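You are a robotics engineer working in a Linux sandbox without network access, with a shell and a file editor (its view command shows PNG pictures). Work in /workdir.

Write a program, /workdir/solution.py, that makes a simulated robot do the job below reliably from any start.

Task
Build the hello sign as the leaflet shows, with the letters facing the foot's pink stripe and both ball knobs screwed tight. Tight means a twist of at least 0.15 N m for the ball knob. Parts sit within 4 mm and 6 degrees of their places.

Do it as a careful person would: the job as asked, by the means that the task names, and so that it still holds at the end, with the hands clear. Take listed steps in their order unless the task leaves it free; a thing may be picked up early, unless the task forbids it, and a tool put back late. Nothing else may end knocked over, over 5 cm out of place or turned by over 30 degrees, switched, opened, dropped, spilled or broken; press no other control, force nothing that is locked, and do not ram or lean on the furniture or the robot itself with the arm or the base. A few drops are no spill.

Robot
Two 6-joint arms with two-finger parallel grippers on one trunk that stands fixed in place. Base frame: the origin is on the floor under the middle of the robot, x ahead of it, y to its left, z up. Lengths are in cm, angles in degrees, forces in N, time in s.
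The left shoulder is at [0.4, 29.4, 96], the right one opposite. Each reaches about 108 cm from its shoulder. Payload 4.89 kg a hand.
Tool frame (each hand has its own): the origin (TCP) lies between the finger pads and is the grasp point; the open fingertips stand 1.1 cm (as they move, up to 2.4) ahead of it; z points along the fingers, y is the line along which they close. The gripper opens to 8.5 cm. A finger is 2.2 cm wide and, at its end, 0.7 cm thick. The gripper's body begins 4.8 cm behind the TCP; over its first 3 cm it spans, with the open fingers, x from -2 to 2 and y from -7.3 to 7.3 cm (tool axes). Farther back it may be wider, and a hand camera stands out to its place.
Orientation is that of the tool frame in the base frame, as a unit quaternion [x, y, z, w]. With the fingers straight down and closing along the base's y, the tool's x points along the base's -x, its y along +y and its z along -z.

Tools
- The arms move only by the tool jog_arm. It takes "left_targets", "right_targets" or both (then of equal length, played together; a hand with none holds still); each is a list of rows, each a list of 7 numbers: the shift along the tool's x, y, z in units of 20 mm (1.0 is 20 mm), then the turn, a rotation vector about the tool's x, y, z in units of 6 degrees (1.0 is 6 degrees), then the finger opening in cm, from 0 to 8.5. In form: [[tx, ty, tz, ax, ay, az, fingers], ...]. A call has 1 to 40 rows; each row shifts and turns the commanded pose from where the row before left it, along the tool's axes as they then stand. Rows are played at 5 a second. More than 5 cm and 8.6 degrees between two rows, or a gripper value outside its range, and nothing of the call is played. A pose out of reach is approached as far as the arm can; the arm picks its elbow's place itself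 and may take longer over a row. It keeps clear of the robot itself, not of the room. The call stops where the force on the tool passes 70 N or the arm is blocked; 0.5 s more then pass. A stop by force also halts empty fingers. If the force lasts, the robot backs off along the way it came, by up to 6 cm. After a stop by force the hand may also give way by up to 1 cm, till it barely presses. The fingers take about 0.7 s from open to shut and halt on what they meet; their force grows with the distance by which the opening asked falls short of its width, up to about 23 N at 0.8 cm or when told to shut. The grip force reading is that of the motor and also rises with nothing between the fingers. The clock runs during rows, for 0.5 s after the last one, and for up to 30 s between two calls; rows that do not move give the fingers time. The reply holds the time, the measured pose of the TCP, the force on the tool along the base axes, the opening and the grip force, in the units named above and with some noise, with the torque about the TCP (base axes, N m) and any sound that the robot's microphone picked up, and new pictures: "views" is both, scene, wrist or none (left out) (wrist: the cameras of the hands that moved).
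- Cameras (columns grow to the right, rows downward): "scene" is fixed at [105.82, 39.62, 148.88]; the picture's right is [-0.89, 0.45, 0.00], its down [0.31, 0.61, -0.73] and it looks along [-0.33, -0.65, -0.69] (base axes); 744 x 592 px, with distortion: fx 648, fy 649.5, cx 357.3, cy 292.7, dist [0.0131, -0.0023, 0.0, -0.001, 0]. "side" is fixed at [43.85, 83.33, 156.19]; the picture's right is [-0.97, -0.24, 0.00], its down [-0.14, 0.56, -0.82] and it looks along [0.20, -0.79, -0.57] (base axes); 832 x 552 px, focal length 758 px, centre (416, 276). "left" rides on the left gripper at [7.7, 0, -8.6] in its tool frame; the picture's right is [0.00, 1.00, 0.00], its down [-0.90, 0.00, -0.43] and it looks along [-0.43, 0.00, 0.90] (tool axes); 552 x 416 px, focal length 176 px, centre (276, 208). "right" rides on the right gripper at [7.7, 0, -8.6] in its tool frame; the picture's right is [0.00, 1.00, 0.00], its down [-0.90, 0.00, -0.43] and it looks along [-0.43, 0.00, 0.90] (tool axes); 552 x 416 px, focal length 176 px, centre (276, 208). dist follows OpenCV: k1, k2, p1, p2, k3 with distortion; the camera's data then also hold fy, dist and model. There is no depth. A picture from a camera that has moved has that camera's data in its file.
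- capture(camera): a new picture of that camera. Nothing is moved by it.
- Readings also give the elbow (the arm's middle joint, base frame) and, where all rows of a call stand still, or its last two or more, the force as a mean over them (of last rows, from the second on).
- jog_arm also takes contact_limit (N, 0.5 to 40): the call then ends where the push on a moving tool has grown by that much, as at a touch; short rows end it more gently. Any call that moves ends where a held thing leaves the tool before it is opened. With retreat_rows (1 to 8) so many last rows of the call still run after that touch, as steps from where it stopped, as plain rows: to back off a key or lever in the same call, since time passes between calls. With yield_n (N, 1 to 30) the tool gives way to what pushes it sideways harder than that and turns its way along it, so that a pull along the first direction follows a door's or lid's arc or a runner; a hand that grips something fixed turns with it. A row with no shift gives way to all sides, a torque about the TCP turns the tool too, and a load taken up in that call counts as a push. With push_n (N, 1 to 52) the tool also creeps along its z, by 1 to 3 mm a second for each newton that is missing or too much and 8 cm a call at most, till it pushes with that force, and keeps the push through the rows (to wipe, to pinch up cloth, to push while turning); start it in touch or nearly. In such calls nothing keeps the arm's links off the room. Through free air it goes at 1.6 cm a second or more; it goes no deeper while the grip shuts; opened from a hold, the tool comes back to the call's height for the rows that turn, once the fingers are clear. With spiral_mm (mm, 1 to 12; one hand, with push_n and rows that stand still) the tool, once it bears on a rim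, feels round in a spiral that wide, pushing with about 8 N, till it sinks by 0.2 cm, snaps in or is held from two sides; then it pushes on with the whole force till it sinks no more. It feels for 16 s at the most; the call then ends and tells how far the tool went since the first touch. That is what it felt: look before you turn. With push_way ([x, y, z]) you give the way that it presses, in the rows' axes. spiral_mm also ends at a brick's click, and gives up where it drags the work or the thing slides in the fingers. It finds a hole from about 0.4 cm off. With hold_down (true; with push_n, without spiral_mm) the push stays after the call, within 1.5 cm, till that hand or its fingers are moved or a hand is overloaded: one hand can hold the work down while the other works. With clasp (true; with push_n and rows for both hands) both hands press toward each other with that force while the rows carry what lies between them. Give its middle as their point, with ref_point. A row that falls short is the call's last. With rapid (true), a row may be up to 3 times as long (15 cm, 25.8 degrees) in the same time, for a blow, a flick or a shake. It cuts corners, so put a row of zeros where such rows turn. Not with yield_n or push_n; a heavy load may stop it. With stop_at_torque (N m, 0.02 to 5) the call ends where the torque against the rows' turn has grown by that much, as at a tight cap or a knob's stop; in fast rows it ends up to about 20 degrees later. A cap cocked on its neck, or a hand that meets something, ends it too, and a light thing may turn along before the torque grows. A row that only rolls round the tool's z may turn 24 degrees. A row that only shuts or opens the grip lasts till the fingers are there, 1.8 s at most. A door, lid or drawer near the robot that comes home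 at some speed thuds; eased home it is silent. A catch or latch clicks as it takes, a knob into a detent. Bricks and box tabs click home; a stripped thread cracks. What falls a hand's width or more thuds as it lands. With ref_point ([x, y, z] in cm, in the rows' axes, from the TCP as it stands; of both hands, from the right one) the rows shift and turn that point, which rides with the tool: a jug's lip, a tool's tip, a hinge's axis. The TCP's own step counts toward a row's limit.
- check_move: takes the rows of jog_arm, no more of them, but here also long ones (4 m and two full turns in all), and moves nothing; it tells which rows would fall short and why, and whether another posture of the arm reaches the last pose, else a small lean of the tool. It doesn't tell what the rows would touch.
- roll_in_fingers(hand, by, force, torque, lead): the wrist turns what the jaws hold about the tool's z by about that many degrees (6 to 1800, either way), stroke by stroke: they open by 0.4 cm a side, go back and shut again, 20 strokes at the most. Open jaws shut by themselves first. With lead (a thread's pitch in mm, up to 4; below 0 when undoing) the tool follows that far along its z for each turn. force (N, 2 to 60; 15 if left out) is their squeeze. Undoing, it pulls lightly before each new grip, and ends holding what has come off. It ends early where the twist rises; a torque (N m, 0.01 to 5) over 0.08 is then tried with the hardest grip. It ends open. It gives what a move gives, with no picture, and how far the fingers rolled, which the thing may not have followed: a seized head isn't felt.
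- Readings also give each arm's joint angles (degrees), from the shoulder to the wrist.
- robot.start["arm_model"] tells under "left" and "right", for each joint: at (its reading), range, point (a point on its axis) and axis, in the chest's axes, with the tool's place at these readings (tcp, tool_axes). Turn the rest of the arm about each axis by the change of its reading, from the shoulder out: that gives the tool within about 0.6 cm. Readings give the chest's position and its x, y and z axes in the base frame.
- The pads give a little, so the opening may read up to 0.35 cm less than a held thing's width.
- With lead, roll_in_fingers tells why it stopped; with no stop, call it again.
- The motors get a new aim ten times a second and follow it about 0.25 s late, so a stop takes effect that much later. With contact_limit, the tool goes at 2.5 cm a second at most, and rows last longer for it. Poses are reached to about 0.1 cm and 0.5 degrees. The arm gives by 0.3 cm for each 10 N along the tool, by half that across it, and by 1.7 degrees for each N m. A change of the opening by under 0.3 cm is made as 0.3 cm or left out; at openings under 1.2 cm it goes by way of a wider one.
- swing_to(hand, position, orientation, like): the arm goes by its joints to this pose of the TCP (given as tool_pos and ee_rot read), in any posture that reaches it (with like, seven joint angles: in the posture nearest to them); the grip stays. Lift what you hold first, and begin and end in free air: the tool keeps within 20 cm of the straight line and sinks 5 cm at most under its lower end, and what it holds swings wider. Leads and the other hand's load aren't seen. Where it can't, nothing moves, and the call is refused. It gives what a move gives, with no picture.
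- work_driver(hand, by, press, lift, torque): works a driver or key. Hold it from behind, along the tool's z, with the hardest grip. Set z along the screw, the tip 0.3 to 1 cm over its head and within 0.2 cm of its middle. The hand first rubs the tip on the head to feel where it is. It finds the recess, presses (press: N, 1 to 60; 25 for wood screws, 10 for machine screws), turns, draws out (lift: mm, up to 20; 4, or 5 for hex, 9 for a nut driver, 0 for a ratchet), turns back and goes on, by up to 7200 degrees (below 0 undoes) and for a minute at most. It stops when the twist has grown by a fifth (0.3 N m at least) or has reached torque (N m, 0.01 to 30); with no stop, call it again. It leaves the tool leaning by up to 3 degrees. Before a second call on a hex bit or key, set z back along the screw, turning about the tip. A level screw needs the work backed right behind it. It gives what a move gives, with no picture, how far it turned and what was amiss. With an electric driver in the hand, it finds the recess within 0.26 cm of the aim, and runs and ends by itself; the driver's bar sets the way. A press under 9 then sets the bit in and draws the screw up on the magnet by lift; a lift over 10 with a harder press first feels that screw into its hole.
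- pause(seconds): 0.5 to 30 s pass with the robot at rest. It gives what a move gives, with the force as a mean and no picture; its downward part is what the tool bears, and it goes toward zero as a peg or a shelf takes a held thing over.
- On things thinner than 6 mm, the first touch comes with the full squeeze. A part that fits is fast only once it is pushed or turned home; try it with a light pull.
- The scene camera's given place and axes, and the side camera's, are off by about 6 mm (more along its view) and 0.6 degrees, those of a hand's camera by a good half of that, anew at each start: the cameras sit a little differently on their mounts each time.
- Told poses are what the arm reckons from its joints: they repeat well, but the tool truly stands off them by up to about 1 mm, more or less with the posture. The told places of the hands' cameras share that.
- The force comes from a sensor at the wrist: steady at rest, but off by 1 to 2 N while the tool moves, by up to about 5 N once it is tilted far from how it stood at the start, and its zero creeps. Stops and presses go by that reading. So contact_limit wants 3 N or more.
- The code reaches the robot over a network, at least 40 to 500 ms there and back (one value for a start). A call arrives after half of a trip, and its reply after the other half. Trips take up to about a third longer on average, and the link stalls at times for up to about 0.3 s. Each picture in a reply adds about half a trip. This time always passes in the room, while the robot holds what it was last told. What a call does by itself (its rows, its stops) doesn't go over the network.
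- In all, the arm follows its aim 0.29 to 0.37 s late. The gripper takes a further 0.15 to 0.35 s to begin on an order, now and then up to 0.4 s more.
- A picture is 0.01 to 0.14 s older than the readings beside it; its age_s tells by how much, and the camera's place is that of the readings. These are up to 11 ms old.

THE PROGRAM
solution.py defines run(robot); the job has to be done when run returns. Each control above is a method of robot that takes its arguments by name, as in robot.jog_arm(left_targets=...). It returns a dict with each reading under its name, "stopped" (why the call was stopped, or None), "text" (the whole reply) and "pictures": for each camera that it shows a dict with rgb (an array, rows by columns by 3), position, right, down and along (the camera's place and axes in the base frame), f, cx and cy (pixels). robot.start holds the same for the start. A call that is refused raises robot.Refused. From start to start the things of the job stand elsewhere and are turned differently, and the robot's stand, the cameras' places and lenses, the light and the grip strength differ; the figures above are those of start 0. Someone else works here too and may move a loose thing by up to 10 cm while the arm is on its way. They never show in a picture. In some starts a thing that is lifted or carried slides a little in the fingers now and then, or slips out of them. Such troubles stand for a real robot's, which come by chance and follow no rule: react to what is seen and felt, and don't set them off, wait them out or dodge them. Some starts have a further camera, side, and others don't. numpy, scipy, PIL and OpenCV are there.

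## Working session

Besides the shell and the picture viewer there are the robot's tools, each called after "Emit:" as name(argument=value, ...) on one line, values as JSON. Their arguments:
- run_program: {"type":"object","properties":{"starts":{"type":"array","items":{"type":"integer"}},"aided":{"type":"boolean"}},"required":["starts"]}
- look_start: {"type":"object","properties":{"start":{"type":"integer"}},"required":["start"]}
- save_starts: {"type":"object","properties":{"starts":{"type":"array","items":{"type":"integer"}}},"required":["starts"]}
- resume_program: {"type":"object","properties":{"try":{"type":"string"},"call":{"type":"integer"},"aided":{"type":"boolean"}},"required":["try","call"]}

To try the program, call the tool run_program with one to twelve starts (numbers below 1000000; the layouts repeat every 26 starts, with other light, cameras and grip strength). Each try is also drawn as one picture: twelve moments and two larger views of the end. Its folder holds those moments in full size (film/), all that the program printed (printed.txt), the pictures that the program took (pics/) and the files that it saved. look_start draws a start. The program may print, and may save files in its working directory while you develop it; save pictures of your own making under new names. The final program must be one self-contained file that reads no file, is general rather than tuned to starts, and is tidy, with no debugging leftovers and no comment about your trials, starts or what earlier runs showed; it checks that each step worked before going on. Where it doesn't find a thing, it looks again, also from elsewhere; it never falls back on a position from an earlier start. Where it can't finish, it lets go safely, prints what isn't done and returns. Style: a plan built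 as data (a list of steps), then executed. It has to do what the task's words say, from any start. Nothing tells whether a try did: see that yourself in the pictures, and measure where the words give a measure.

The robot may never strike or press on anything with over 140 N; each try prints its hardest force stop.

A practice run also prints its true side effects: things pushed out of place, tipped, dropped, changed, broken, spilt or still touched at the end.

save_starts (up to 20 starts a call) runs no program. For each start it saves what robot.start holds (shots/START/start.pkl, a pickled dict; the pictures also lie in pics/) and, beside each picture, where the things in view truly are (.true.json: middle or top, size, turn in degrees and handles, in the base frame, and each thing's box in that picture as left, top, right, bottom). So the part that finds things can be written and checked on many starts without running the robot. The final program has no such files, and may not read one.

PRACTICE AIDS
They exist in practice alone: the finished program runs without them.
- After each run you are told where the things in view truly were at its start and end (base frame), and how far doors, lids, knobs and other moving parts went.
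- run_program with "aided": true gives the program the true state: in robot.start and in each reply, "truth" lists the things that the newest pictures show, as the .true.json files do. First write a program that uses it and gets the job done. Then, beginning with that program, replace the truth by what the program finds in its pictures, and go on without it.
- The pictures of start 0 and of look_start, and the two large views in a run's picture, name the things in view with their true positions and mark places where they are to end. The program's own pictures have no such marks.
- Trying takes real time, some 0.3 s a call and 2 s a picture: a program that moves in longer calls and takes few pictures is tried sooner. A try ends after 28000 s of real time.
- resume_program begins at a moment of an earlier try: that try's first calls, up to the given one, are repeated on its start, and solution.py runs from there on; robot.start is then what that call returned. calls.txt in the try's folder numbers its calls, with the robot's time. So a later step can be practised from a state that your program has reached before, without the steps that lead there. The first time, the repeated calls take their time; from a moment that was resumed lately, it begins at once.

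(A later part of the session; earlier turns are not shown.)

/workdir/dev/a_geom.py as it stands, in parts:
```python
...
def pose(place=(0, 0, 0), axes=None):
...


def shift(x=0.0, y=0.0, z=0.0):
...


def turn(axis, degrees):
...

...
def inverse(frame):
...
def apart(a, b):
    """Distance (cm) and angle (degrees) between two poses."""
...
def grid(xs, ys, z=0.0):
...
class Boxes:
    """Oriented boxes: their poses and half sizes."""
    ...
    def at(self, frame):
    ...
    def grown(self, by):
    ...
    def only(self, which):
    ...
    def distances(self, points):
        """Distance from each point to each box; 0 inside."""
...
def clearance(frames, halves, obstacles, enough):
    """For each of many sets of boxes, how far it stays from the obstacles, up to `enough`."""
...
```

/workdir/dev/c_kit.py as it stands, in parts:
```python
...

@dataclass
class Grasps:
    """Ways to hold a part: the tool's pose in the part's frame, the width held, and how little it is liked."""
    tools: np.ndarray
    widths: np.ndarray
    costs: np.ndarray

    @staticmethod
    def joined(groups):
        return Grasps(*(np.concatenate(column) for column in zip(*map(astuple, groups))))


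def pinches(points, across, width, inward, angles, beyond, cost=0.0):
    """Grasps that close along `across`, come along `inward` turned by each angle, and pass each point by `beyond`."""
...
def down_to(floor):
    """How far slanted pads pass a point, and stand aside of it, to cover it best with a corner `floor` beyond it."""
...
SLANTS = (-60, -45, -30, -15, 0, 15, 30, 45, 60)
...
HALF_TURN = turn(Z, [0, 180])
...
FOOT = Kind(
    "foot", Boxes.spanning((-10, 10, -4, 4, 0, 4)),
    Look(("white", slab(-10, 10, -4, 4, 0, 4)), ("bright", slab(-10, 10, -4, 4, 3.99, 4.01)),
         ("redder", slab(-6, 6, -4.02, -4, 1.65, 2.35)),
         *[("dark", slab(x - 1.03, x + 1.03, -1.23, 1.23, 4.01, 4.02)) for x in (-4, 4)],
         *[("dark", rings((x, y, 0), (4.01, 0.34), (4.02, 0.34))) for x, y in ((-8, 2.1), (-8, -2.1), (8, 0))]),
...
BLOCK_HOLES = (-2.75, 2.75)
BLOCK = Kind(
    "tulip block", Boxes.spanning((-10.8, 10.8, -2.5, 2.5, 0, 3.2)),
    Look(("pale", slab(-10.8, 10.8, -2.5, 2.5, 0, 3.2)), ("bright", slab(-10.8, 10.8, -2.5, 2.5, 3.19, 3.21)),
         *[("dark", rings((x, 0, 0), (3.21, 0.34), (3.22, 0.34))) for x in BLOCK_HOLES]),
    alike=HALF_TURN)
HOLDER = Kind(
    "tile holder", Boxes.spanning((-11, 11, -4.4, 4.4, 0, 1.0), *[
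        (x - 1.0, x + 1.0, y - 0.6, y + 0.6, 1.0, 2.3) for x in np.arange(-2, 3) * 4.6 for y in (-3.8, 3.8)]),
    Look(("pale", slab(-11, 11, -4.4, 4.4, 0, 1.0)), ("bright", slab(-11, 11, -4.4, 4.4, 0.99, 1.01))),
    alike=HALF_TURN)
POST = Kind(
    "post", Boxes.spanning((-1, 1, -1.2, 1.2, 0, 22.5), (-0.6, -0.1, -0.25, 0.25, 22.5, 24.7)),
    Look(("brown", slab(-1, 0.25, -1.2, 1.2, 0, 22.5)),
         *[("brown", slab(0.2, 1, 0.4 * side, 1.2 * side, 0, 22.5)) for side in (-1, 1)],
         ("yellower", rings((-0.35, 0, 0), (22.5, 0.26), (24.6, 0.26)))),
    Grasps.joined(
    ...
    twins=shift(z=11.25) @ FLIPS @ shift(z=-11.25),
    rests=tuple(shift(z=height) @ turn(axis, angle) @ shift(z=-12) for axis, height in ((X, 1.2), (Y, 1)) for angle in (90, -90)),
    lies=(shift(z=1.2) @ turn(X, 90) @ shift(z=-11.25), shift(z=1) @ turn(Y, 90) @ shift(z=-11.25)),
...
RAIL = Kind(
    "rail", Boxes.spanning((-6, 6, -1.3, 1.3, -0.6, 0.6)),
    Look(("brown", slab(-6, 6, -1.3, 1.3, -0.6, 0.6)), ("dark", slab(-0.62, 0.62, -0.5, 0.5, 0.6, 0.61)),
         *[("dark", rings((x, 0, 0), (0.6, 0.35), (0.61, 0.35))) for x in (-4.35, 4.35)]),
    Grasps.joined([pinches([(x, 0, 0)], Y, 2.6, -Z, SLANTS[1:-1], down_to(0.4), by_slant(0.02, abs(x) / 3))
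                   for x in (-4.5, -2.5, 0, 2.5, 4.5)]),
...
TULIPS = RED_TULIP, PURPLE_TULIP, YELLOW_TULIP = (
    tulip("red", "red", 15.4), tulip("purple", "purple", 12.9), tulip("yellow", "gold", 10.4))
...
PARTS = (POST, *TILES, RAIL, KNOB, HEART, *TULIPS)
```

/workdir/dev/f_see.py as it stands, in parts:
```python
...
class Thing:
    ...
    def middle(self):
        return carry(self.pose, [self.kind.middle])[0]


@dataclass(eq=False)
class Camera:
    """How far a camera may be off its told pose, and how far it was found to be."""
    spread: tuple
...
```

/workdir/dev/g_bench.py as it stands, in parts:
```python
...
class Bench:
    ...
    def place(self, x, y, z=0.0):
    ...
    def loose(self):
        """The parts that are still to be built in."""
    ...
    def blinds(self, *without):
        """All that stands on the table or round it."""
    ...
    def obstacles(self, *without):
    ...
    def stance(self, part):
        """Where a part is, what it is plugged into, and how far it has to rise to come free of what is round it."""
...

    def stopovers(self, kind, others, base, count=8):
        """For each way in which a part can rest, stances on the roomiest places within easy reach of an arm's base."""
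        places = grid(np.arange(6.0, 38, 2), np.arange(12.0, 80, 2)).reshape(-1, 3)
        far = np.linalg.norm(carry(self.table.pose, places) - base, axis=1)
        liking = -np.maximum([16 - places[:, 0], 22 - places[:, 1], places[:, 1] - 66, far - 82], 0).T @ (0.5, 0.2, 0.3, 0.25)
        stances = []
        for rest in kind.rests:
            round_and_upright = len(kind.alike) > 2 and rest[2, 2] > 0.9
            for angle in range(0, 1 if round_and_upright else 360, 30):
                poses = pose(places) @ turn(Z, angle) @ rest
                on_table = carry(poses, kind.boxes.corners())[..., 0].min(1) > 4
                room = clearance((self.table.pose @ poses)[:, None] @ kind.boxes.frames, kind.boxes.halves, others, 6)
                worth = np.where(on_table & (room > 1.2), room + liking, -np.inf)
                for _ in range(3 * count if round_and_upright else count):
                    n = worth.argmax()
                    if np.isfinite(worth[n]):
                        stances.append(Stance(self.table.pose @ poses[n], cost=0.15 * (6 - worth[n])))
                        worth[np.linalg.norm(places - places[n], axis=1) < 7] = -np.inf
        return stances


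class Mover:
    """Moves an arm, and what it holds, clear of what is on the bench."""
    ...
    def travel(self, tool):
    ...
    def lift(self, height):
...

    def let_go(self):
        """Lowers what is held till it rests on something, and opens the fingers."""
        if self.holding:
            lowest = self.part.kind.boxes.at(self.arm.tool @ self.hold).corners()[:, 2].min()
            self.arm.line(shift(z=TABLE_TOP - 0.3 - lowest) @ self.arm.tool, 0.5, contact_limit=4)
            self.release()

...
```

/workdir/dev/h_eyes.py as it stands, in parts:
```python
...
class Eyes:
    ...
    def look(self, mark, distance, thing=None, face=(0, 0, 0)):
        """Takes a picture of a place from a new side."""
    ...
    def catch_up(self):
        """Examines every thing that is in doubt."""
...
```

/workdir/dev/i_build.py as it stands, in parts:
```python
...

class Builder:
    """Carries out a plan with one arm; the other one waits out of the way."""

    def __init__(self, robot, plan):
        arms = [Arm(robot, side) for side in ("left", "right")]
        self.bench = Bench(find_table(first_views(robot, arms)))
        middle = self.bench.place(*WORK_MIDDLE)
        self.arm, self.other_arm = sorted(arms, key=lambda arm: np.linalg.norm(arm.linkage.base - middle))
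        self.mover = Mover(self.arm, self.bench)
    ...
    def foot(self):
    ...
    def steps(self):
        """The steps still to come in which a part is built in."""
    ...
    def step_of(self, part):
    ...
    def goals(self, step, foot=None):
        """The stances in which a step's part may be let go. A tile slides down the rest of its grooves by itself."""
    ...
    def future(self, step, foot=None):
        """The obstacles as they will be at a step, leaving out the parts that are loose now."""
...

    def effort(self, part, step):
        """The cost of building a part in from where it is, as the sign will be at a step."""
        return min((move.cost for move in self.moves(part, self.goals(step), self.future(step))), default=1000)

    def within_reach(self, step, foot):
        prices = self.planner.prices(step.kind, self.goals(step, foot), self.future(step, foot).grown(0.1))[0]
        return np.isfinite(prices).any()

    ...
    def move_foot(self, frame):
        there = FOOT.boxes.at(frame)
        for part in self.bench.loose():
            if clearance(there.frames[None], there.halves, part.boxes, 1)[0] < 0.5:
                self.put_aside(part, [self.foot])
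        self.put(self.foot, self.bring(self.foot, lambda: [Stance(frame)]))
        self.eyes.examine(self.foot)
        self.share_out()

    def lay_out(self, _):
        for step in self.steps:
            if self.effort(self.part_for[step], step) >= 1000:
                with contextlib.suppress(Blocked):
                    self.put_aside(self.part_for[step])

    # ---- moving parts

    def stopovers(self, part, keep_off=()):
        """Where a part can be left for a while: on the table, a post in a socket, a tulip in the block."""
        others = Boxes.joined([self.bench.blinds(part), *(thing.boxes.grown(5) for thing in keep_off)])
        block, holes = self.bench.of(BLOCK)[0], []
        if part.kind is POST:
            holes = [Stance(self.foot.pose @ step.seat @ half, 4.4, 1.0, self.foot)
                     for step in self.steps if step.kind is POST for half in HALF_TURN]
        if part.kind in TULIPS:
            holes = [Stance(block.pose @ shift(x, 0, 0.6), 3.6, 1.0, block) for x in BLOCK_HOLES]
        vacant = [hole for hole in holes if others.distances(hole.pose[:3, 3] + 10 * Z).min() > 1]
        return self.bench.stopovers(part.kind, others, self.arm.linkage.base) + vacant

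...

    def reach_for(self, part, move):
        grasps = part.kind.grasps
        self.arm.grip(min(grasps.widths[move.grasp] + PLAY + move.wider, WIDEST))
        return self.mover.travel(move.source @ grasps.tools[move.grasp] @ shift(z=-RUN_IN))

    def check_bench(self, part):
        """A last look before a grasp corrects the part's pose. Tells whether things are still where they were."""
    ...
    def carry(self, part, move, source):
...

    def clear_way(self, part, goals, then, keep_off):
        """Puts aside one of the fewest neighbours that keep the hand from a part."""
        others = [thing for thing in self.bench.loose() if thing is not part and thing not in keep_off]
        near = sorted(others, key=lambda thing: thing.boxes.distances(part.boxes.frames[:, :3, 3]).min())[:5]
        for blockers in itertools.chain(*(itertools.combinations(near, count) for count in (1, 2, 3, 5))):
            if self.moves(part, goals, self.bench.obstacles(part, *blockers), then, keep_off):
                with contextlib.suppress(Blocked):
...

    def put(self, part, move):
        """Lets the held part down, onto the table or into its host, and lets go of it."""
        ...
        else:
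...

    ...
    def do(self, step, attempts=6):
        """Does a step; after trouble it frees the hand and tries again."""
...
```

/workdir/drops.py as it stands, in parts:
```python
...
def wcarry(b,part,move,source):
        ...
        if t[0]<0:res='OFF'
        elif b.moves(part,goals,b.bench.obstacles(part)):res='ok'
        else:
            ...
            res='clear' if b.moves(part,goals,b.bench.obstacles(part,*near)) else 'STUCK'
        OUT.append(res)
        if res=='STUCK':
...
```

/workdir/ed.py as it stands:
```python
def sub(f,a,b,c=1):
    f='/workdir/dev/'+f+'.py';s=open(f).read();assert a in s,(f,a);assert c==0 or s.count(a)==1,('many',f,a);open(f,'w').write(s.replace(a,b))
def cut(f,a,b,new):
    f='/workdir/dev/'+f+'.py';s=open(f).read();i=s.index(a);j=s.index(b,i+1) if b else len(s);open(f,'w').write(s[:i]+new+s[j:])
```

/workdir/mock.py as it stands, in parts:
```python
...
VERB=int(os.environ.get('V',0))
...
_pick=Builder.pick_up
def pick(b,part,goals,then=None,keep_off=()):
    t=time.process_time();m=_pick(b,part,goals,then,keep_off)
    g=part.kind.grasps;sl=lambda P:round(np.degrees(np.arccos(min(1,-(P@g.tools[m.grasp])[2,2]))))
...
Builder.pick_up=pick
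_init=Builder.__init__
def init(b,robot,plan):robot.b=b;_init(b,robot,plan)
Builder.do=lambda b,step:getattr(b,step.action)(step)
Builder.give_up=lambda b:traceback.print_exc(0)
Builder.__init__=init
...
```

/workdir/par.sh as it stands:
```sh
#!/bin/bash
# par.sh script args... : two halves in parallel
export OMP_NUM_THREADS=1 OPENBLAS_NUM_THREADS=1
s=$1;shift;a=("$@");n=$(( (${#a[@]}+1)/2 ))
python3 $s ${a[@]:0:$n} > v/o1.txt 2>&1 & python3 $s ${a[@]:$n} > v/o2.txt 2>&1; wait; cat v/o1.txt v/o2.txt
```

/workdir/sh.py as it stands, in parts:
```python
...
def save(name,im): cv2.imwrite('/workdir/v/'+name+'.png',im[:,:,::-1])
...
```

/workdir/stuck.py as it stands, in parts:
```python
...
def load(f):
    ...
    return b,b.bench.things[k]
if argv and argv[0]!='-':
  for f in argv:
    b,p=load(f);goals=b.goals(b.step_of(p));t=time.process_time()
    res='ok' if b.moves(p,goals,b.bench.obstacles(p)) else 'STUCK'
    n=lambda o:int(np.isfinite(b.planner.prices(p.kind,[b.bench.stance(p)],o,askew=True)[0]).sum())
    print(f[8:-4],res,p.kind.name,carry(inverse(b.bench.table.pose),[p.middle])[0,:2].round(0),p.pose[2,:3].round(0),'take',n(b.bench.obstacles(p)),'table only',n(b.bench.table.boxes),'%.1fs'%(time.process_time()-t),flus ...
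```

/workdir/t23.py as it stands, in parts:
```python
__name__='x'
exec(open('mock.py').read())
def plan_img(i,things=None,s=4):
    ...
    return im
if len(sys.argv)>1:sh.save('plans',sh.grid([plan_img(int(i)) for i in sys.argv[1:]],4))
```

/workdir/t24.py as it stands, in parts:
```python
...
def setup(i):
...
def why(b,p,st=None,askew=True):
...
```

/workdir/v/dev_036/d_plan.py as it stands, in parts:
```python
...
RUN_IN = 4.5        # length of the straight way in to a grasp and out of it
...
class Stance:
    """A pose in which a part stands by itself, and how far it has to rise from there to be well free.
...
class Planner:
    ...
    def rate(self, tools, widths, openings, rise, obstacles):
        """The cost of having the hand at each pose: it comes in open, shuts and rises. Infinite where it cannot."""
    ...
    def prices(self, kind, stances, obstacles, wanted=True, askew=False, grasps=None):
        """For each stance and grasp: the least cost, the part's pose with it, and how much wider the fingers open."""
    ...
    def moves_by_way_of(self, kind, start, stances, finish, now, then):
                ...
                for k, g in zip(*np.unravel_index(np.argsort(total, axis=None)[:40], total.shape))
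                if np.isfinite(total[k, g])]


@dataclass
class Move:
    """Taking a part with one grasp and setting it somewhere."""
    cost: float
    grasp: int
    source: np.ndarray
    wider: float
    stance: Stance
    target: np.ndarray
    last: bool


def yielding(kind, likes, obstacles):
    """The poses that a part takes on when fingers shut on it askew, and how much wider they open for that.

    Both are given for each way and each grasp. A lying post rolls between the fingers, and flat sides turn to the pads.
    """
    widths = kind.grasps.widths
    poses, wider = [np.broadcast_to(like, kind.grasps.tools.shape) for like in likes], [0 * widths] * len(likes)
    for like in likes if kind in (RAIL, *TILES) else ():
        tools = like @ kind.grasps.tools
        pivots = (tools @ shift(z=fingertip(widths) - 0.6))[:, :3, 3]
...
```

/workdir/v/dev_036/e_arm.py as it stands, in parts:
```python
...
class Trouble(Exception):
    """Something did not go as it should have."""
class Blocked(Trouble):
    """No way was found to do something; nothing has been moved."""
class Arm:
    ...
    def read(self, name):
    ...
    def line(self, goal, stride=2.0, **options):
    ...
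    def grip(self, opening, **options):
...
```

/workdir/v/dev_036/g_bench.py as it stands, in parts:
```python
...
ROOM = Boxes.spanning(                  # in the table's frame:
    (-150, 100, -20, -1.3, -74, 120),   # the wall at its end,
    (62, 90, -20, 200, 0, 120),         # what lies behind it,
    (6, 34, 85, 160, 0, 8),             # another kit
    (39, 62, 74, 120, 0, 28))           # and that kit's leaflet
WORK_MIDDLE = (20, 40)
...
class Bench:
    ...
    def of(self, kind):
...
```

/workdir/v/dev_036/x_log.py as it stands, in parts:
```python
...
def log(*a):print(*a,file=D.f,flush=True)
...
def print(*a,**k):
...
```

```bash
cd /workdir; pkill -f drops.py; cat > /tmp/e6.py <<'E'
exec(open('/workdir/ed.py').read())
sub('c_kit','''    rests=tuple(shift(z=height) @ turn(axis, angle) @ shift(z=-12) for axis, height in ((X, 1.2), (Y, 1)) for angle in (90, -90)),''','''    rests=tuple(shift(z=[1, 1.2, 1, 1.2]) @ turn(Y, 90) @ turn(Z, [0, 90, 180, 270]) @ shift(z=-12)),''')
sub('d_plan','''                if np.isfinite(total[k, g])]

''','''                if np.isfinite(total[k, g])]

    def drags(self, kind, frame, shifts, obstacles):
        """Of some shifts, those after which a part is easier to take, each with a pose for the shut fingers on its top."""
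        costs = self.prices(kind, [Stance(there) for there in (frame, *pose(shifts) @ frame)], obstacles)[0]
        ease = np.exp(-costs / 2).sum(1)
        gains = ease[1:] / (1 + np.linalg.norm(shifts, axis=1) / 20) - 1.3 * ease[0]
        body = kind.boxes.only([0]).at(frame)
        lengthwise = body.halves * (body.halves > 5)
        spots = np.unique(carry(body.frames[0], lengthwise * [[-0.7], [0], [0.7]]), axis=0)
        surface = carry(frame, kind.look.points)
        spots[:, 2] = [surface[np.linalg.norm((surface - spot)[:, :2], axis=1) < 2.2, 2].max() for spot in spots]
        tools = np.concatenate([pinches(spots, across, 0.0, -Z, SLANTS, down_to(0)).tools
                                for across in turn(Z, np.arange(0, 180, 15))[:, :3, 1]])
        off_middle = np.linalg.norm((tools[:, :3, 3] - body.frames[0, :3, 3])[:, :2], axis=1)
        for step in shifts[np.argsort(-gains)[:(gains > 0).sum()]]:
            cost = off_middle / 4
            for share in (0, 1, 0.5):
                some = np.flatnonzero(np.isfinite(cost))
                cost[some] += self.rate(pose(share * step) @ tools[some], 0 * some, 0 * some, 1.0, obstacles)
            if np.isfinite(cost).any():
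                yield step, tools[cost.argmin()]

''')
sub('g_bench','''    def stopovers(self, kind, others, base, count=8):''','''    def free_shifts(self, part):
        """The ways in which a part can slide over the table without meeting anything."""
        shifts = (np.array([2.5, 5, 8])[:, None, None] * turn(Z, np.arange(0, 360, 22.5))[:, :3, 0]).reshape(-1, 3)
        boxes, others = part.boxes.grown(-0.15), self.blinds(part)
        rooms = np.array([clearance(pose(share * shifts)[:, None] @ boxes.frames, boxes.halves, others, 0.6)
                          for share in (0, 0.25, 0.5, 0.75, 1)])
        front = carry(inverse(self.table.pose), part.middle + shifts)[:, 0]
        return shifts[(rooms >= rooms[0] - 0.02).all(0) & (rooms[-1] > 0) & (front > 6)]

    def stopovers(self, kind, others, base, count=8):''')
sub('g_bench','''    def let_go(self):''','''    def drag(self, tool, step):
        """Sets the shut fingers on a part and slides it over the table."""
        self.arm.line(shift(z=0.7) @ tool, contact_limit=8)
        if self.arm.line(shift(z=-0.7) @ tool, 0.15, contact_limit=3):
            self.arm.line(pose(step) @ self.arm.tool, 0.4, push_n=7, push_way=(-self.arm.tool[2, :3]).tolist())
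        self.lift(1)
        self.arm.line(self.arm.tool @ shift(z=-RUN_IN / 2))

    def let_go(self):''')
cut('i_build','''    def effort(self, part, step):''','''    def within_reach''','''    def effort(self, part, step):
        """The cost of building a part in from where it is, as the sign will be at a step."""
        moves = self.planner.moves(part.kind, self.bench.stance(part), self.goals(step), lambda: self.stopovers(part),
                                   self.future(step))
        return moves[0].cost if moves else 1000

''')
cut('i_build','''    def stopovers(self, part, keep_off=()):''','''    def reach_for''','''    def stopovers(self, part, keep_off=(), without=()):
        """Where a part can be left for a while: on the table, a post in a socket or the holder, a tulip in the block."""
        others = Boxes.joined([self.bench.blinds(part, *without), *(thing.boxes.grown(5) for thing in keep_off)])
        (block,), (holder,), holes, beds = self.bench.of(BLOCK), self.bench.of(HOLDER), [], []
        if part.kind is POST:
            holes = [Stance(self.foot.pose @ step.seat @ half, 4.4, 1.0, self.foot)
                     for step in self.steps if step.kind is POST for half in HALF_TURN]
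            beds = [Stance(holder.pose @ half @ shift(z=1) @ rest, 2.3, 1.0) for half in HALF_TURN for rest in POST.rests]
        if part.kind in TULIPS:
            holes = [Stance(block.pose @ shift(x, 0, 0.6), 3.6, 1.0, block) for x in BLOCK_HOLES]
        return [*self.bench.stopovers(part.kind, others, self.arm.linkage.base),
                *(hole for hole in holes if others.distances(hole.pose[:3, 3] + 10 * Z).min() > 1),
                *(bed for bed in beds if Thing(POST, shift(z=1) @ bed.pose).room(others) > 0.8)]

    def moves(self, errand, *without):
        """The next moves of an errand, the best first; as they would be without some other parts."""
        part = errand.part
        moves = self.planner.moves(
            part.kind, self.bench.stance(part), errand.goals(), lambda: self.stopovers(part, errand.keep_off, without),
            self.bench.obstacles(part, *without), errand.then)
        return sorted(moves, key=lambda move: move.cost + 2 * self.mishaps[part, move.grasp])

    def put_aside(self, part, keep_off=()):
        """Sets a part down on a free place, from which it can be taken when its step comes."""
        step = self.step_of(part)
        later = [self.part_for[s] for s in self.steps[self.steps.index(step) + 1:]]
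        then = Boxes.joined([self.future(step), *(thing.boxes for thing in later if thing not in keep_off)])
        self.put(part, self.pick_up(Errand(part, lambda: self.goals(step), then, keep_off)))

    def bring(self, part, goals):
        """Brings a part above one of its goals, setting it down and taking it anew where one grasp will not do."""
        for _ in range(6):
            move = self.pick_up(Errand(part, goals))
            if move.last:
                return move
            self.put(part, move)
        raise Trouble(f"the {part.kind.name} does not come to lie so that it can be built in")

    def pick_up(self, errand):
        """Takes a part and carries it above the place where it is to go next."""
        part = errand.part
        for _ in range(8):
            self.eyes.catch_up()
            move = next((move for move in self.moves(errand)[:8] if self.reach_for(part, move)), None)
            if move:
                planned, believed = inverse(part.pose) @ move.source, part.pose
                if self.check_bench(part) and apart(part.pose, believed)[0] < 0.7:
                    self.carry(part, move, part.pose @ planned)
                    return move
            elif not (self.clear_way(errand) or self.drag(part)):
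                raise Blocked(f"the hand cannot get at the {part.kind.name}")
        raise Trouble(f"the {part.kind.name} cannot be taken")

''')
cut('i_build','''    def clear_way(''','''    def put(self''','''    def clear_way(self, errand):
        """Puts aside one of the parts that keep the hand from an errand, or take the room for it, if there are any."""
        part = errand.part
        others = sorted((thing for thing in self.bench.loose() if thing is not part and thing not in errand.keep_off),
                        key=lambda thing: -thing.room(part.boxes, 100))
        if len(errand.keep_off) > 4 or not self.moves(errand, *others):
            return False
        blockers = others
        for thing in others:
            fewer = [blocker for blocker in blockers if blocker is not thing]
            blockers = fewer if self.moves(errand, *fewer) else blockers
        wanted = Thing(part.kind, self.moves(errand, *blockers)[0].target)
        for blocker in reversed(blockers):
            with contextlib.suppress(Blocked):
                self.put_aside(blocker, [*errand.keep_off, part, wanted])
                return True
        return False

    def drag(self, part):
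        """Slides a part with a fingertip to where it is easier to take, if there is such a place."""
        if part.kind not in PARTS or self.bench.stance(part).host:
            return False
        drags = self.planner.drags(part.kind, part.pose, self.bench.free_shifts(part), self.bench.obstacles(part))
        for step, tool in itertools.islice(drags, 4):
            self.arm.grip(0)
            if self.mover.travel(tool @ shift(z=-RUN_IN)):
                self.eyes.views, part.sure = [], False
                self.mover.drag(tool, step)
                part.pose = pose(step) @ part.pose
                return True
        return False

''')
sub('i_build','''class Builder:''','''@dataclass
class Errand:
    """A part that is to go to one of its `goals`.

    With `then`, the obstacles of a later time, it is only put aside for now, away from the things of `keep_off`.
    """
    part: Thing
    goals: callable
    then: Boxes = None
    keep_off: tuple = ()


class Builder:''')
sub('f_see','''        return carry(self.pose, [self.kind.middle])[0]
''','''        return carry(self.pose, [self.kind.middle])[0]

    def room(self, others, enough=1.0):
        """How far it is from other boxes, up to `enough`."""
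        return clearance(self.boxes.frames[None], self.boxes.halves, others, enough)[0]
''')
cut('i_build','''        there = FOOT.boxes.at(frame)''','''                self.put_aside(part, [self.foot])''','''        for part in self.bench.loose():
            if Thing(FOOT, frame).room(part.boxes) < 0.5:
''')
E
python3 /tmp/e6.py
python3 - <<'E'
s=open('/workdir/mock.py').read()
s=s.replace("def pick(b,part,goals,then=None,keep_off=()):\n    t=time.process_time();m=_pick(b,part,goals,then,keep_off)","def pick(b,e):\n    t=time.process_time();m=_pick(b,e);part,then=e.part,e.then")
s=s.replace("_init=Builder.__init__","""_drag=Mover.drag
def drag(m,tool,step):
    m.arm.robot.log.append('DRAG');_drag(m,tool,step)
    if VERB:print('  drag',inverse(m.bench.table.pose)[:3,:3]@step,'slant %.0f'%np.degrees(np.arccos(min(1,-tool[2,2]))))
Mover.drag=drag
_init=Builder.__init__""")
open('/workdir/mock.py','w').write(s)
s=open('/workdir/stuck.py').read()
s=s[:s.index("if argv and")]+'''if argv and argv[0]!='-':
  for f in argv:
    b,p=load(f);step=b.step_of(p);t=time.process_time();P=p.pose;where=carry(inverse(b.bench.table.pose),[p.middle])[0,:2].round(0)
    n=lambda o:int(np.isfinite(b.planner.prices(p.kind,[b.bench.stance(p)],o,askew=True)[0]).sum());info=n(b.bench.obstacles(p)),n(b.bench.table.boxes)
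    try:b.bring(p,lambda:b.goals(step));res='ok'
    except Trouble as e:res='STUCK '+str(e)
    print(f[8:-4],p.kind.name,where,P[2,:3].round(0),info,res,' '.join(b.arm.robot.log),'%.1fs'%(time.process_time()-t),flush=True)
'''
open('/workdir/stuck.py','w').write(s)
s=open('/workdir/drops.py').read()
a=s.index("        elif b.moves(");b=s.index("        OUT.append")
s=s[:a]+"        else:res='ok' if b.moves(Errand(part,lambda:goals)) else 'STUCK'\n"+s[b:]
open('/workdir/drops.py','w').write(s)
E
V=1 ./par.sh mock.py 10 25 24 8 | cut -c1-200 | grep -v "last True"
```

```text
  post           last False aside False cost 25.0 w 2.0 slants 28 15 wider 0.5 to [ 5.   59.4   2.15] 1.2s
  post           last False aside False cost 11.3 w 2.0 slants 15 75 wider 0.0 to [19.53 34.9   0.6 ] 0.8s
  post           last False aside False cost 26.1 w 2.0 slants 16 0 wider 0.3 to [26.39 80.    1.2 ] 1.2s
  post           last False aside False cost 13.4 w 2.0 slants 46 45 wider 0.2 to [19.67 26.9   0.6 ] 0.9s
  letter O       last False aside False cost 27.5 w 7.4 slants 30 30 wider 0.0 to [12.  74.   0.6] 1.3s
  letter O       last False aside False cost 14.9 w 7.4 slants 30 60 wider 0.0 to [14.  74.   1.9] 0.7s
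  letter L       last False aside False cost 11.6 w 1.4 slants 30 30 wider 0.6 to [18.  48.   1.9] 0.6s
  letter E       last False aside False cost 7.9 w 1.4 slants 30 30 wider 0.0 to [18.  48.   1.9] 0.6s
  red tulip      last False aside True cost 13.8 w 2.4 slants 45 41 wider 0.0 to [34.27 40.91  0.3 ] 2.3s
  knob           last False aside False cost 21.6 w 3.3 slants 33 6 wider 0.0 to [ 8.   34.    1.35] 15.2s
  knob           last False aside False cost 8.8 w 2.7 slants 12 63 wider 0.0 to [14.  48.   1.9] 1.6s
10 51s calls 420 rows 2877 pics 111 post~ post~ post post~ post~ post O~ O~ O L L~ L E~ E H rail red^ knob~ knob knob~ knob heart yellow red purple 
Blocked: the hand cannot get at the rail
  letter L       last False aside True cost 8.6 w 1.4 slants 30 30 wider 0.0 to [16.  24.   1.9] 0.9s
  post           last False aside False cost 13.2 w 2.0 slants 17 75 wider 0.2 to [21.19 39.03  0.6 ] 1.2s
  post           last False aside False cost 12.2 w 2.0 slants 0 0 wider 0.0 to [36.  12.   1.2] 1.0s
Not done: put on the top rail; screw on the left knob; screw on the right knob; plug in the heart; plug in the yellow tulip; plug in the red tulip; plug in the purple tulip; draw the hand back
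25 28s calls 184 rows 1407 pics 52 L^ post~ post post~ post O L L E H 
Blocked: the hand cannot get at the letter H
  rail           last False aside True cost 13.6 w 2.6 slants 15 15 wider 0.0 to [18.  68.   0.6] 0.6s
  post           last False aside True cost 23.3 w 2.0 slants 22 15 wider 0.3 to [28.  18.   1.2] 15.5s
  letter H       last False aside True cost 21.9 w 7.4 slants 45 45 wider 0.0 to [34.  52.   1.9] 23.6s
  post           last False aside False cost 10.9 w 2.0 slants 30 60 wider 0.0 to [19.04 42.3   0.6 ] 1.0s
  post           last False aside False cost 14.4 w 2.0 slants 8 0 wider 0.2 to [30.  10.   1.2] 0.8s
Not done: slide in the letter H; put on the top rail; screw on the left knob; screw on the right knob; plug in the heart; plug in the yellow tulip; plug in the red tulip; plug in the purple tulip; dra
24 49s calls 187 rows 1464 pics 51 rail^ post^ H^ post~ post post~ post O L L E 
  letter L       last False aside True cost 10.5 w 1.4 slants 38 38 wider 0.0 to [22.  30.   1.9] 0.7s
  post           last False aside False cost 17.0 w 2.0 slants 24 0 wider 0.5 to [29.   59.4   2.15] 0.8s
  post           last False aside False cost 11.6 w 2.0 slants 30 60 wider 0.0 to [ 9.2 45.9  0.6] 1.1s
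  letter L       last False aside False cost 12.0 w 1.4 slants 45 45 wider 0.6 to [16.  32.   1.9] 0.8s
  letter E       last False aside False cost 10.4 w 7.4 slants 60 30 wider 0.0 to [20.  30.   1.9] 1.2s
  yellow tulip   last False aside True cost 15.4 w 2.4 slants 60 24 wider 0.0 to [34.58 14.07  0.3 ] 1.7s
  purple tulip   last False aside True cost 14.4 w 2.4 slants 60 26 wider 0.0 to [30.   47.67  0.3 ] 1.8s
  letter H       last False aside False cost 16.4 w 1.4 slants 45 45 wider 3.4 to [16.  30.   1.9] 9.9s
  red tulip      last False aside True cost 14.6 w 2.4 slants 45 41 wider 0.0 to [30.17 72.    0.3 ] 1.7s
  rail           last False aside False cost 20.2 w 2.6 slants 45 45 wider 4.1 to [18.  30.   0.6] 12.0s
  knob           last False aside False cost 8.6 w 2.7 slants 38 37 wider 0.0 to [16.  32.   1.9] 1.6s
  knob           last False aside False cost 9.5 w 2.7 slants 0 75 wider 0.0 to [ 8.  32.   1.9] 1.0s
8 61s calls 431 rows 2949 pics 119 foot L^ post~ post post~ post O L L~ L E~ E yellow^ purple^ H~ H red^ rail~ rail knob~ knob knob~ knob heart yellow red purple 
```

```bash
cd /workdir; cat > t52.py <<'E'
import sys;sys.argv=sys.argv[:1]
exec(open('t24.py').read())
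b=setup(25);p=b.bench.of(RAIL)[0];ob=b.bench.obstacles(p);R=b.bench.table.pose[:3,:3]
sh_=b.bench.free_shifts(p);costs=b.planner.prices(RAIL,[Stance(t) for t in (p.pose,*pose(sh_)@p.pose)],ob)[0];print(np.c_[sh_@R,np.exp(-costs/2).sum(1)[1:]])
spots=carry(p.pose,[(-4,0,.6),(0,0,.6),(4,0,.6)])
tools=np.concatenate([pinches(spots,a,0.,-Z,SLANTS,down_to(0)).tools for a in turn(Z,np.arange(0,180,15))[:,:3,1]])
z=np.zeros(len(tools))
for name,o in (('all',ob),('no tulips',b.bench.obstacles(p,*[t for t in b.bench.things if t.kind in TULIPS])),('room',Boxes.joined([b.bench.table.boxes,ROOM.at(b.bench.table.pose)]))):
    c=b.planner.rate(tools,z,z,1.,o);print(name,np.isfinite(c).sum(),[(t[:3,2]@R).round(1) for t in tools[np.isfinite(c)]][:8])
E
python3 t52.py
```

```text
[[ 2.5   0.    0.    0.  ]
 [ 2.31  0.96  0.    0.  ]
 [ 1.77  1.77  0.    0.  ]
 [-1.77  1.77  0.    0.  ]
 [-2.31  0.96  0.    0.  ]
 [-2.5   0.    0.    0.  ]
 [-2.31 -0.96  0.    0.  ]
 [-1.77 -1.77  0.    0.  ]
 [-0.96 -2.31  0.    0.  ]
 [-0.   -2.5   0.    0.  ]
 [ 0.96 -2.31  0.    0.  ]
 [ 1.77 -1.77  0.    0.  ]
 [ 2.31 -0.96  0.    0.  ]
 [ 5.    0.    0.    0.  ]
 [ 4.62  1.91  0.    0.  ]
 [-5.    0.    0.    0.  ]
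 [-4.62 -1.91  0.    0.  ]
 [ 4.62 -1.91  0.    0.  ]
 [ 8.    0.    0.    0.  ]
 [ 7.39  3.06  0.    0.  ]
 [-8.    0.    0.    0.  ]]
all 3 [array([-0.4, -0.6, -0.7]), array([-0.4, -0.6, -0.7]), array([-0.2, -0.7, -0.7])]
no tulips 5 [array([-0.4, -0.6, -0.7]), array([-0.4, -0.6, -0.7]), array([-0.2, -0.7, -0.7]), array([-0. , -0.7, -0.7]), array([-0. , -0.7, -0.7])]
room 30 [array([-0.4, -0.6, -0.7]), array([-0.4, -0.6, -0.7]), array([-0.4, -0.6, -0.7]), array([-0.2, -0.7, -0.7]), array([-0.2, -0.7, -0.7]), array([-0.2, -0.7, -0.7]), array([-0. , -0.7, -0.7]), array([-0. , -0.7, -0.7])]
```

```bash
cd /workdir; cat > /tmp/e7.py <<'E'
exec(open('/workdir/ed.py').read())
cut('d_plan','''        costs = self.prices(kind, [Stance(there) for there in (frame''','''        body = kind.boxes.only''','''        ease = np.array([np.exp(-self.prices(kind, [Stance(there)], obstacles, askew=True)[0] / 2).sum()
                         + np.exp(-7 - np.linalg.norm(Thing(kind, there).middle - middle) / 5)
                         for there in (frame, *pose(shifts) @ frame)])
        gains = ease[1:] / (1 + np.linalg.norm(shifts, axis=1) / 20) - 1.2 * ease[0]
''')
sub('d_plan','''def drags(self, kind, frame, shifts, obstacles):
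        """Of some shifts, those after which a part is easier to take, each with a pose for the shut fingers on its top."""''','''def drags(self, kind, frame, shifts, obstacles, middle):
        """Those shifts that make a part easier to take, or else bring it nearer the work's middle, the best first.

        Each comes with a pose in which the shut fingers rest on the part's top.
        """''')
sub('i_build','''        drags = self.planner.drags(part.kind, part.pose, self.bench.free_shifts(part), self.bench.obstacles(part))
''','''        drags = self.planner.drags(part.kind, part.pose, self.bench.free_shifts(part), self.bench.obstacles(part),
                                   self.bench.place(*WORK_MIDDLE))
''')
sub('g_bench','np.array([2.5, 5, 8])[:, None, None]','np.array([2.5, 5, 8, 12])[:, None, None]')
sub('g_bench','for share in (0, 0.25, 0.5, 0.75, 1)])','for share in np.linspace(0, 1, 7)])')
E
python3 /tmp/e7.py; V=1 ./par.sh mock.py 25 24  | cut -c1-200 | grep -v "last True"
```

```text
  letter L       last False aside True cost 8.6 w 1.4 slants 30 30 wider 0.0 to [16.  24.   1.9] 0.8s
  drag [11.09  4.59  0.  ] slant 45
  rail           last False aside True cost 20.4 w 2.6 slants 45 45 wider 2.6 to [28.  12.   0.6] 3.2s
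  post           last False aside False cost 13.2 w 2.0 slants 17 75 wider 0.2 to [21.19 39.03  0.6 ] 1.0s
  post           last False aside False cost 12.2 w 2.0 slants 0 0 wider 0.0 to [36.  12.   1.2] 0.8s
  knob           last False aside False cost 9.4 w 2.7 slants 12 63 wider 0.0 to [10.  48.   1.9] 1.7s
  knob           last False aside False cost 8.4 w 2.7 slants 38 38 wider 0.0 to [24.  22.   1.9] 2.1s
  red tulip      last False aside True cost 13.6 w 2.4 slants 45 41 wider 0.0 to [34.   52.17  0.3 ] 1.8s
25 39s calls 367 rows 2509 pics 103 L^ DRAG rail^ post~ post post~ post O L L E H rail knob~ knob knob~ knob red^ heart yellow red purple 
Blocked: the hand cannot get at the letter H
  rail           last False aside True cost 13.6 w 2.6 slants 15 15 wider 0.0 to [18.  68.   0.6] 0.6s
  post           last False aside True cost 23.3 w 2.0 slants 22 15 wider 0.3 to [28.  18.   1.2] 14.3s
  letter H       last False aside True cost 21.9 w 7.4 slants 45 45 wider 0.0 to [34.  52.   1.9] 22.1s
  post           last False aside False cost 10.9 w 2.0 slants 30 60 wider 0.0 to [19.04 42.3   0.6 ] 1.0s
  post           last False aside False cost 14.4 w 2.0 slants 8 0 wider 0.2 to [30.  10.   1.2] 0.7s
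Not done: slide in the letter H; put on the top rail; screw on the left knob; screw on the right knob; plug in the heart; plug in the yellow tulip; plug in the red tulip; plug in the purple tulip; dra
24 46s calls 187 rows 1464 pics 51 rail^ post^ H^ post~ post post~ post O L L E 
```

```bash
cd /workdir; cat >> mock.py <<'E'
E
python3 - <<'E'
s=open('/workdir/mock.py').read()
s=s.replace("Builder.give_up=lambda b:traceback.print_exc(0)","""def dump(b,part,f):pickle.dump((b.arm.robot.i,b.bench.table.pose,[(x.kind.name,x.pose,x.seated) for x in b.bench.things],b.bench.things.index(part),[(s.title,b.bench.things.index(b.part_for[s])) for s in b.steps],b.arm.joints),open(f,'wb'))
def give_up(b):traceback.print_exc(0);dump(b,b.part_for[b.steps[0]],f'v/fail_{b.arm.robot.i}.pkl')
Builder.give_up=give_up""")
open('/workdir/mock.py','w').write(s)
E
cat > t53.py <<'E'
import sys;files=sys.argv[1:];sys.argv=[sys.argv[0],'-']
exec(open('stuck.py').read());exec(open('t23.py').read().split("exec(open('mock.py').read())")[1].split("if len(sys")[0])
ims=[]
for f in files:
    b,p=load(f);ob=b.bench.obstacles(p);R=b.bench.table.pose[:3,:3];print(f);why(b,p)
    sh_=b.bench.free_shifts(p);pts=carry(p.pose,p.kind.look.points);spot=np.r_[p.middle[:2],pts[:,2].max()]
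    tools=np.concatenate([pinches([spot],a,0.,-Z,SLANTS,down_to(0)).tools for a in turn(Z,np.arange(0,180,15))[:,:3,1]]);z=np.zeros(len(tools))
    print('   shifts',len(sh_),'touches',{n:int(np.isfinite(b.planner.rate(tools,z,z,1.,o)).sum()) for n,o in (('all',ob),('fixed',b.bench.obstacles(p,*b.bench.loose())),('room',Boxes.joined([b.bench.table.boxes,ROOM.at(b.bench.table.pose)])),('table',b.bench.table.boxes))},'drags',[(s@R).round() for s,t in itertools.islice(b.planner.drags(p.kind,p.pose,sh_,ob,b.bench.place(20,40)),3)])
    im=plan_img(b.arm.robot.i,b.bench.things);q=carry(inverse(b.bench.table.pose),[p.middle])[0];cv2.circle(im,(int((90-q[1])*4),int((64-q[0])*4)),22,(255,0,0),1);cv2.putText(im,f[2:-4],(2,30),0,.5,(0,0,0),1);ims.append(im)
sh.save('plans',sh.grid(ims,4))
E
python3 mock.py 24 >/dev/null 2>&1; python3 t53.py v/fail_24.pkl
```

```text
v/fail_24.pkl
   letter H [34.  52.   1.9] free 18 table 14 room 14 fixed 13 all 0 | each {'post': 4, 'letter L': 6, 'letter E': 3}
   shifts 50 touches {'all': 0, 'fixed': 0, 'room': 41, 'table': 41} drags []
```

View /workdir/v/plans.png

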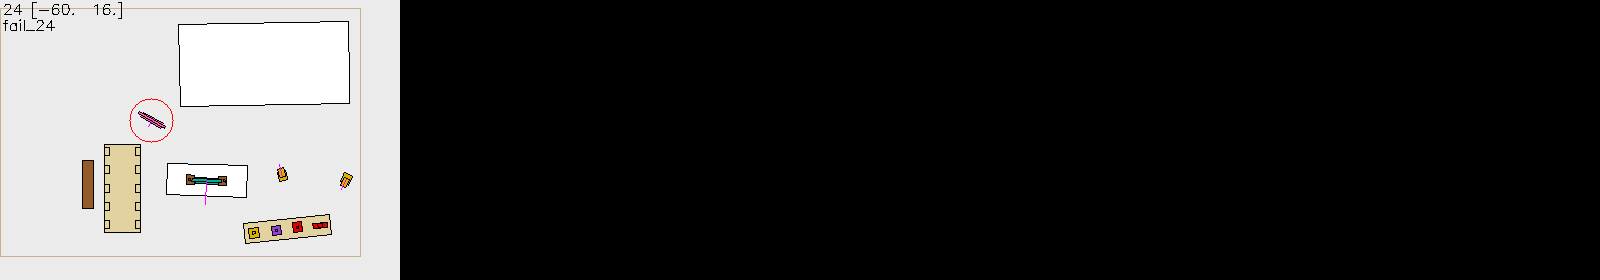

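```bash
cd /workdir; cat > /tmp/e8.py <<'E'
exec(open('/workdir/ed.py').read())
cut('i_build','''        for step in self.steps:
            if self.effort''','''    # ---- moving parts''','''        for step in self.steps:
            with contextlib.suppress(Blocked):
                for _ in range(3):
                    if self.effort(self.part_for[step], step) < 1000:
                        break
                    self.put_aside(self.part_for[step])

''')
E
python3 /tmp/e8.py; ls v/stuck_* | shuf --random-source=<(yes) | head -110 > v/list1.txt; timeout 570 ./par.sh stuck.py $(cat v/list1.txt) > /dev/null; cat v/o1.txt v/o2.txt | grep -c " ok "; cat v/o1.txt v/o2.txt | grep -c "DRAG";  cat v/o1.txt v/o2.txt | grep -v " ok " | cut -c1-170
```

```text
76
36
5_31 heart [11. 12.] [0. 1. 0.] (2, 27) STUCK the hand cannot get at the heart DRAG 2.3s
19_37 heart [15. 19.] [0. 1. 0.] (6, 31) STUCK the hand cannot get at the heart DRAG 2.3s
14_15 letter O [27. 38.] [-0.  1.  0.] (2, 17) STUCK the letter O cannot be taken knob^ rail^ H^ L^ L^ L^ L^ L^ L^ L^ 103.8s
9_40 heart [25. 31.] [0. 1. 0.] (13, 27) STUCK the hand cannot get at the heart  1.3s
6_26 rail [36. 18.] [0. 1. 0.] (0, 0) STUCK the hand cannot get at the rail DRAG DRAG 1.8s
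6_37 heart [34. 33.] [0. 1. 0.] (0, 21) STUCK the hand cannot get at the heart DRAG 1.6s
4_7 post [33. 12.] [-1.  0.  0.] (18, 48) STUCK the hand cannot get at the post  2.4s
6_4 post [53. 43.] [ 0. -1.  0.] (0, 0) STUCK the hand cannot get at the post  0.8s
21_33 heart [26. 19.] [0. 1. 0.] (0, 22) STUCK the hand cannot get at the heart DRAG 2.3s
13_30 knob [51. 32.] [1. 0. 0.] (0, 10) STUCK the hand cannot get at the knob  0.5s
13_39 heart [16. 16.] [0. 1. 0.] (0, 21) STUCK the hand cannot get at the heart DRAG 1.6s
2_22 rail [20. 66.] [0. 1. 0.] (0, 0) STUCK the hand cannot get at the rail  0.5s
2_34 heart [15. 10.] [0. 1. 0.] (2, 31) STUCK the hand cannot get at the heart DRAG 2.6s
14_16 letter O [10. 31.] [ 0. -1.  0.] (0, 25) STUCK the letter L cannot be taken rail^ yellow^ purple^ rail^ rail^ rail^ rail^ rail^ 78.9s
14_26 letter L [17. 25.] [-0.  1.  0.] (19, 28) STUCK the letter L cannot be taken knob^ rail^ rail^ rail^ rail^ rail^ rail^ rail^ 72.0s
14_3 letter H [35. 68.] [-0.  1.  0.] (0, 0) STUCK the hand cannot get at the letter H  0.6s
14_52 heart [20.  7.] [0. 1. 0.] (3, 25) STUCK the hand cannot get at the heart DRAG 1.9s
3_34 heart [14. 16.] [0. 1. 0.] (0, 21) STUCK the hand cannot get at the heart DRAG 2.1s
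3_39 purple tulip [ 4. 23.] [-1.  0.  0.] (0, 25) STUCK the hand cannot get at the purple tulip  0.3s
3_6 post [34. 23.] [-1.  0.  0.] (27, 52) STUCK the hand cannot get at the post DRAG 7.5s
4_10 post [15. 25.] [1. 0. 0.] (29, 53) STUCK the hand cannot get at the post  3.1s
15_36 heart [11.  8.] [0. 1. 0.] (0, 29) STUCK the hand cannot get at the heart DRAG 2.0s
4_24 rail [39. 33.] [0. 1. 0.] (0, 0) STUCK the hand cannot get at the rail DRAG DRAG 1.8s
4_38 heart [26. 17.] [0. 1. 0.] (0, 20) STUCK the hand cannot get at the heart DRAG 1.6s
16_28 letter H [30. 50.] [ 0. -1.  0.] (0, 24) STUCK the hand cannot get at the letter H  0.8s
4_8 post [36. 16.] [-1.  0. -0.] (17, 37) STUCK the hand cannot get at the post DRAG 4.7s
16_44 heart [5. 6.] [0. 1. 0.] (0, 24) STUCK the hand cannot get at the heart  0.1s
5_32 heart [15. 11.] [0. 1. 0.] (0, 26) STUCK the hand cannot get at the heart DRAG 2.0s
17_3 post [52. 47.] [ 1.  0. -0.] (0, 0) STUCK the hand cannot get at the post  0.8s
17_37 heart [13. 33.] [0. 1. 0.] (4, 30) STUCK the hand cannot get at the heart DRAG 2.7s
6_25 rail [33. 19.] [0. 1. 0.] (0, 0) STUCK the hand cannot get at the rail DRAG DRAG 1.8s
18_31 heart [13. 16.] [0. 1. 0.] (3, 23) STUCK the hand cannot get at the heart DRAG 2.5s
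6_38 heart [15.  9.] [0. 1. 0.] (3, 32) STUCK the hand cannot get at the heart DRAG 2.2s
19_38 heart [19. 21.] [0. 1. 0.] (11, 28) STUCK the hand cannot get at the heart  1.1s
```

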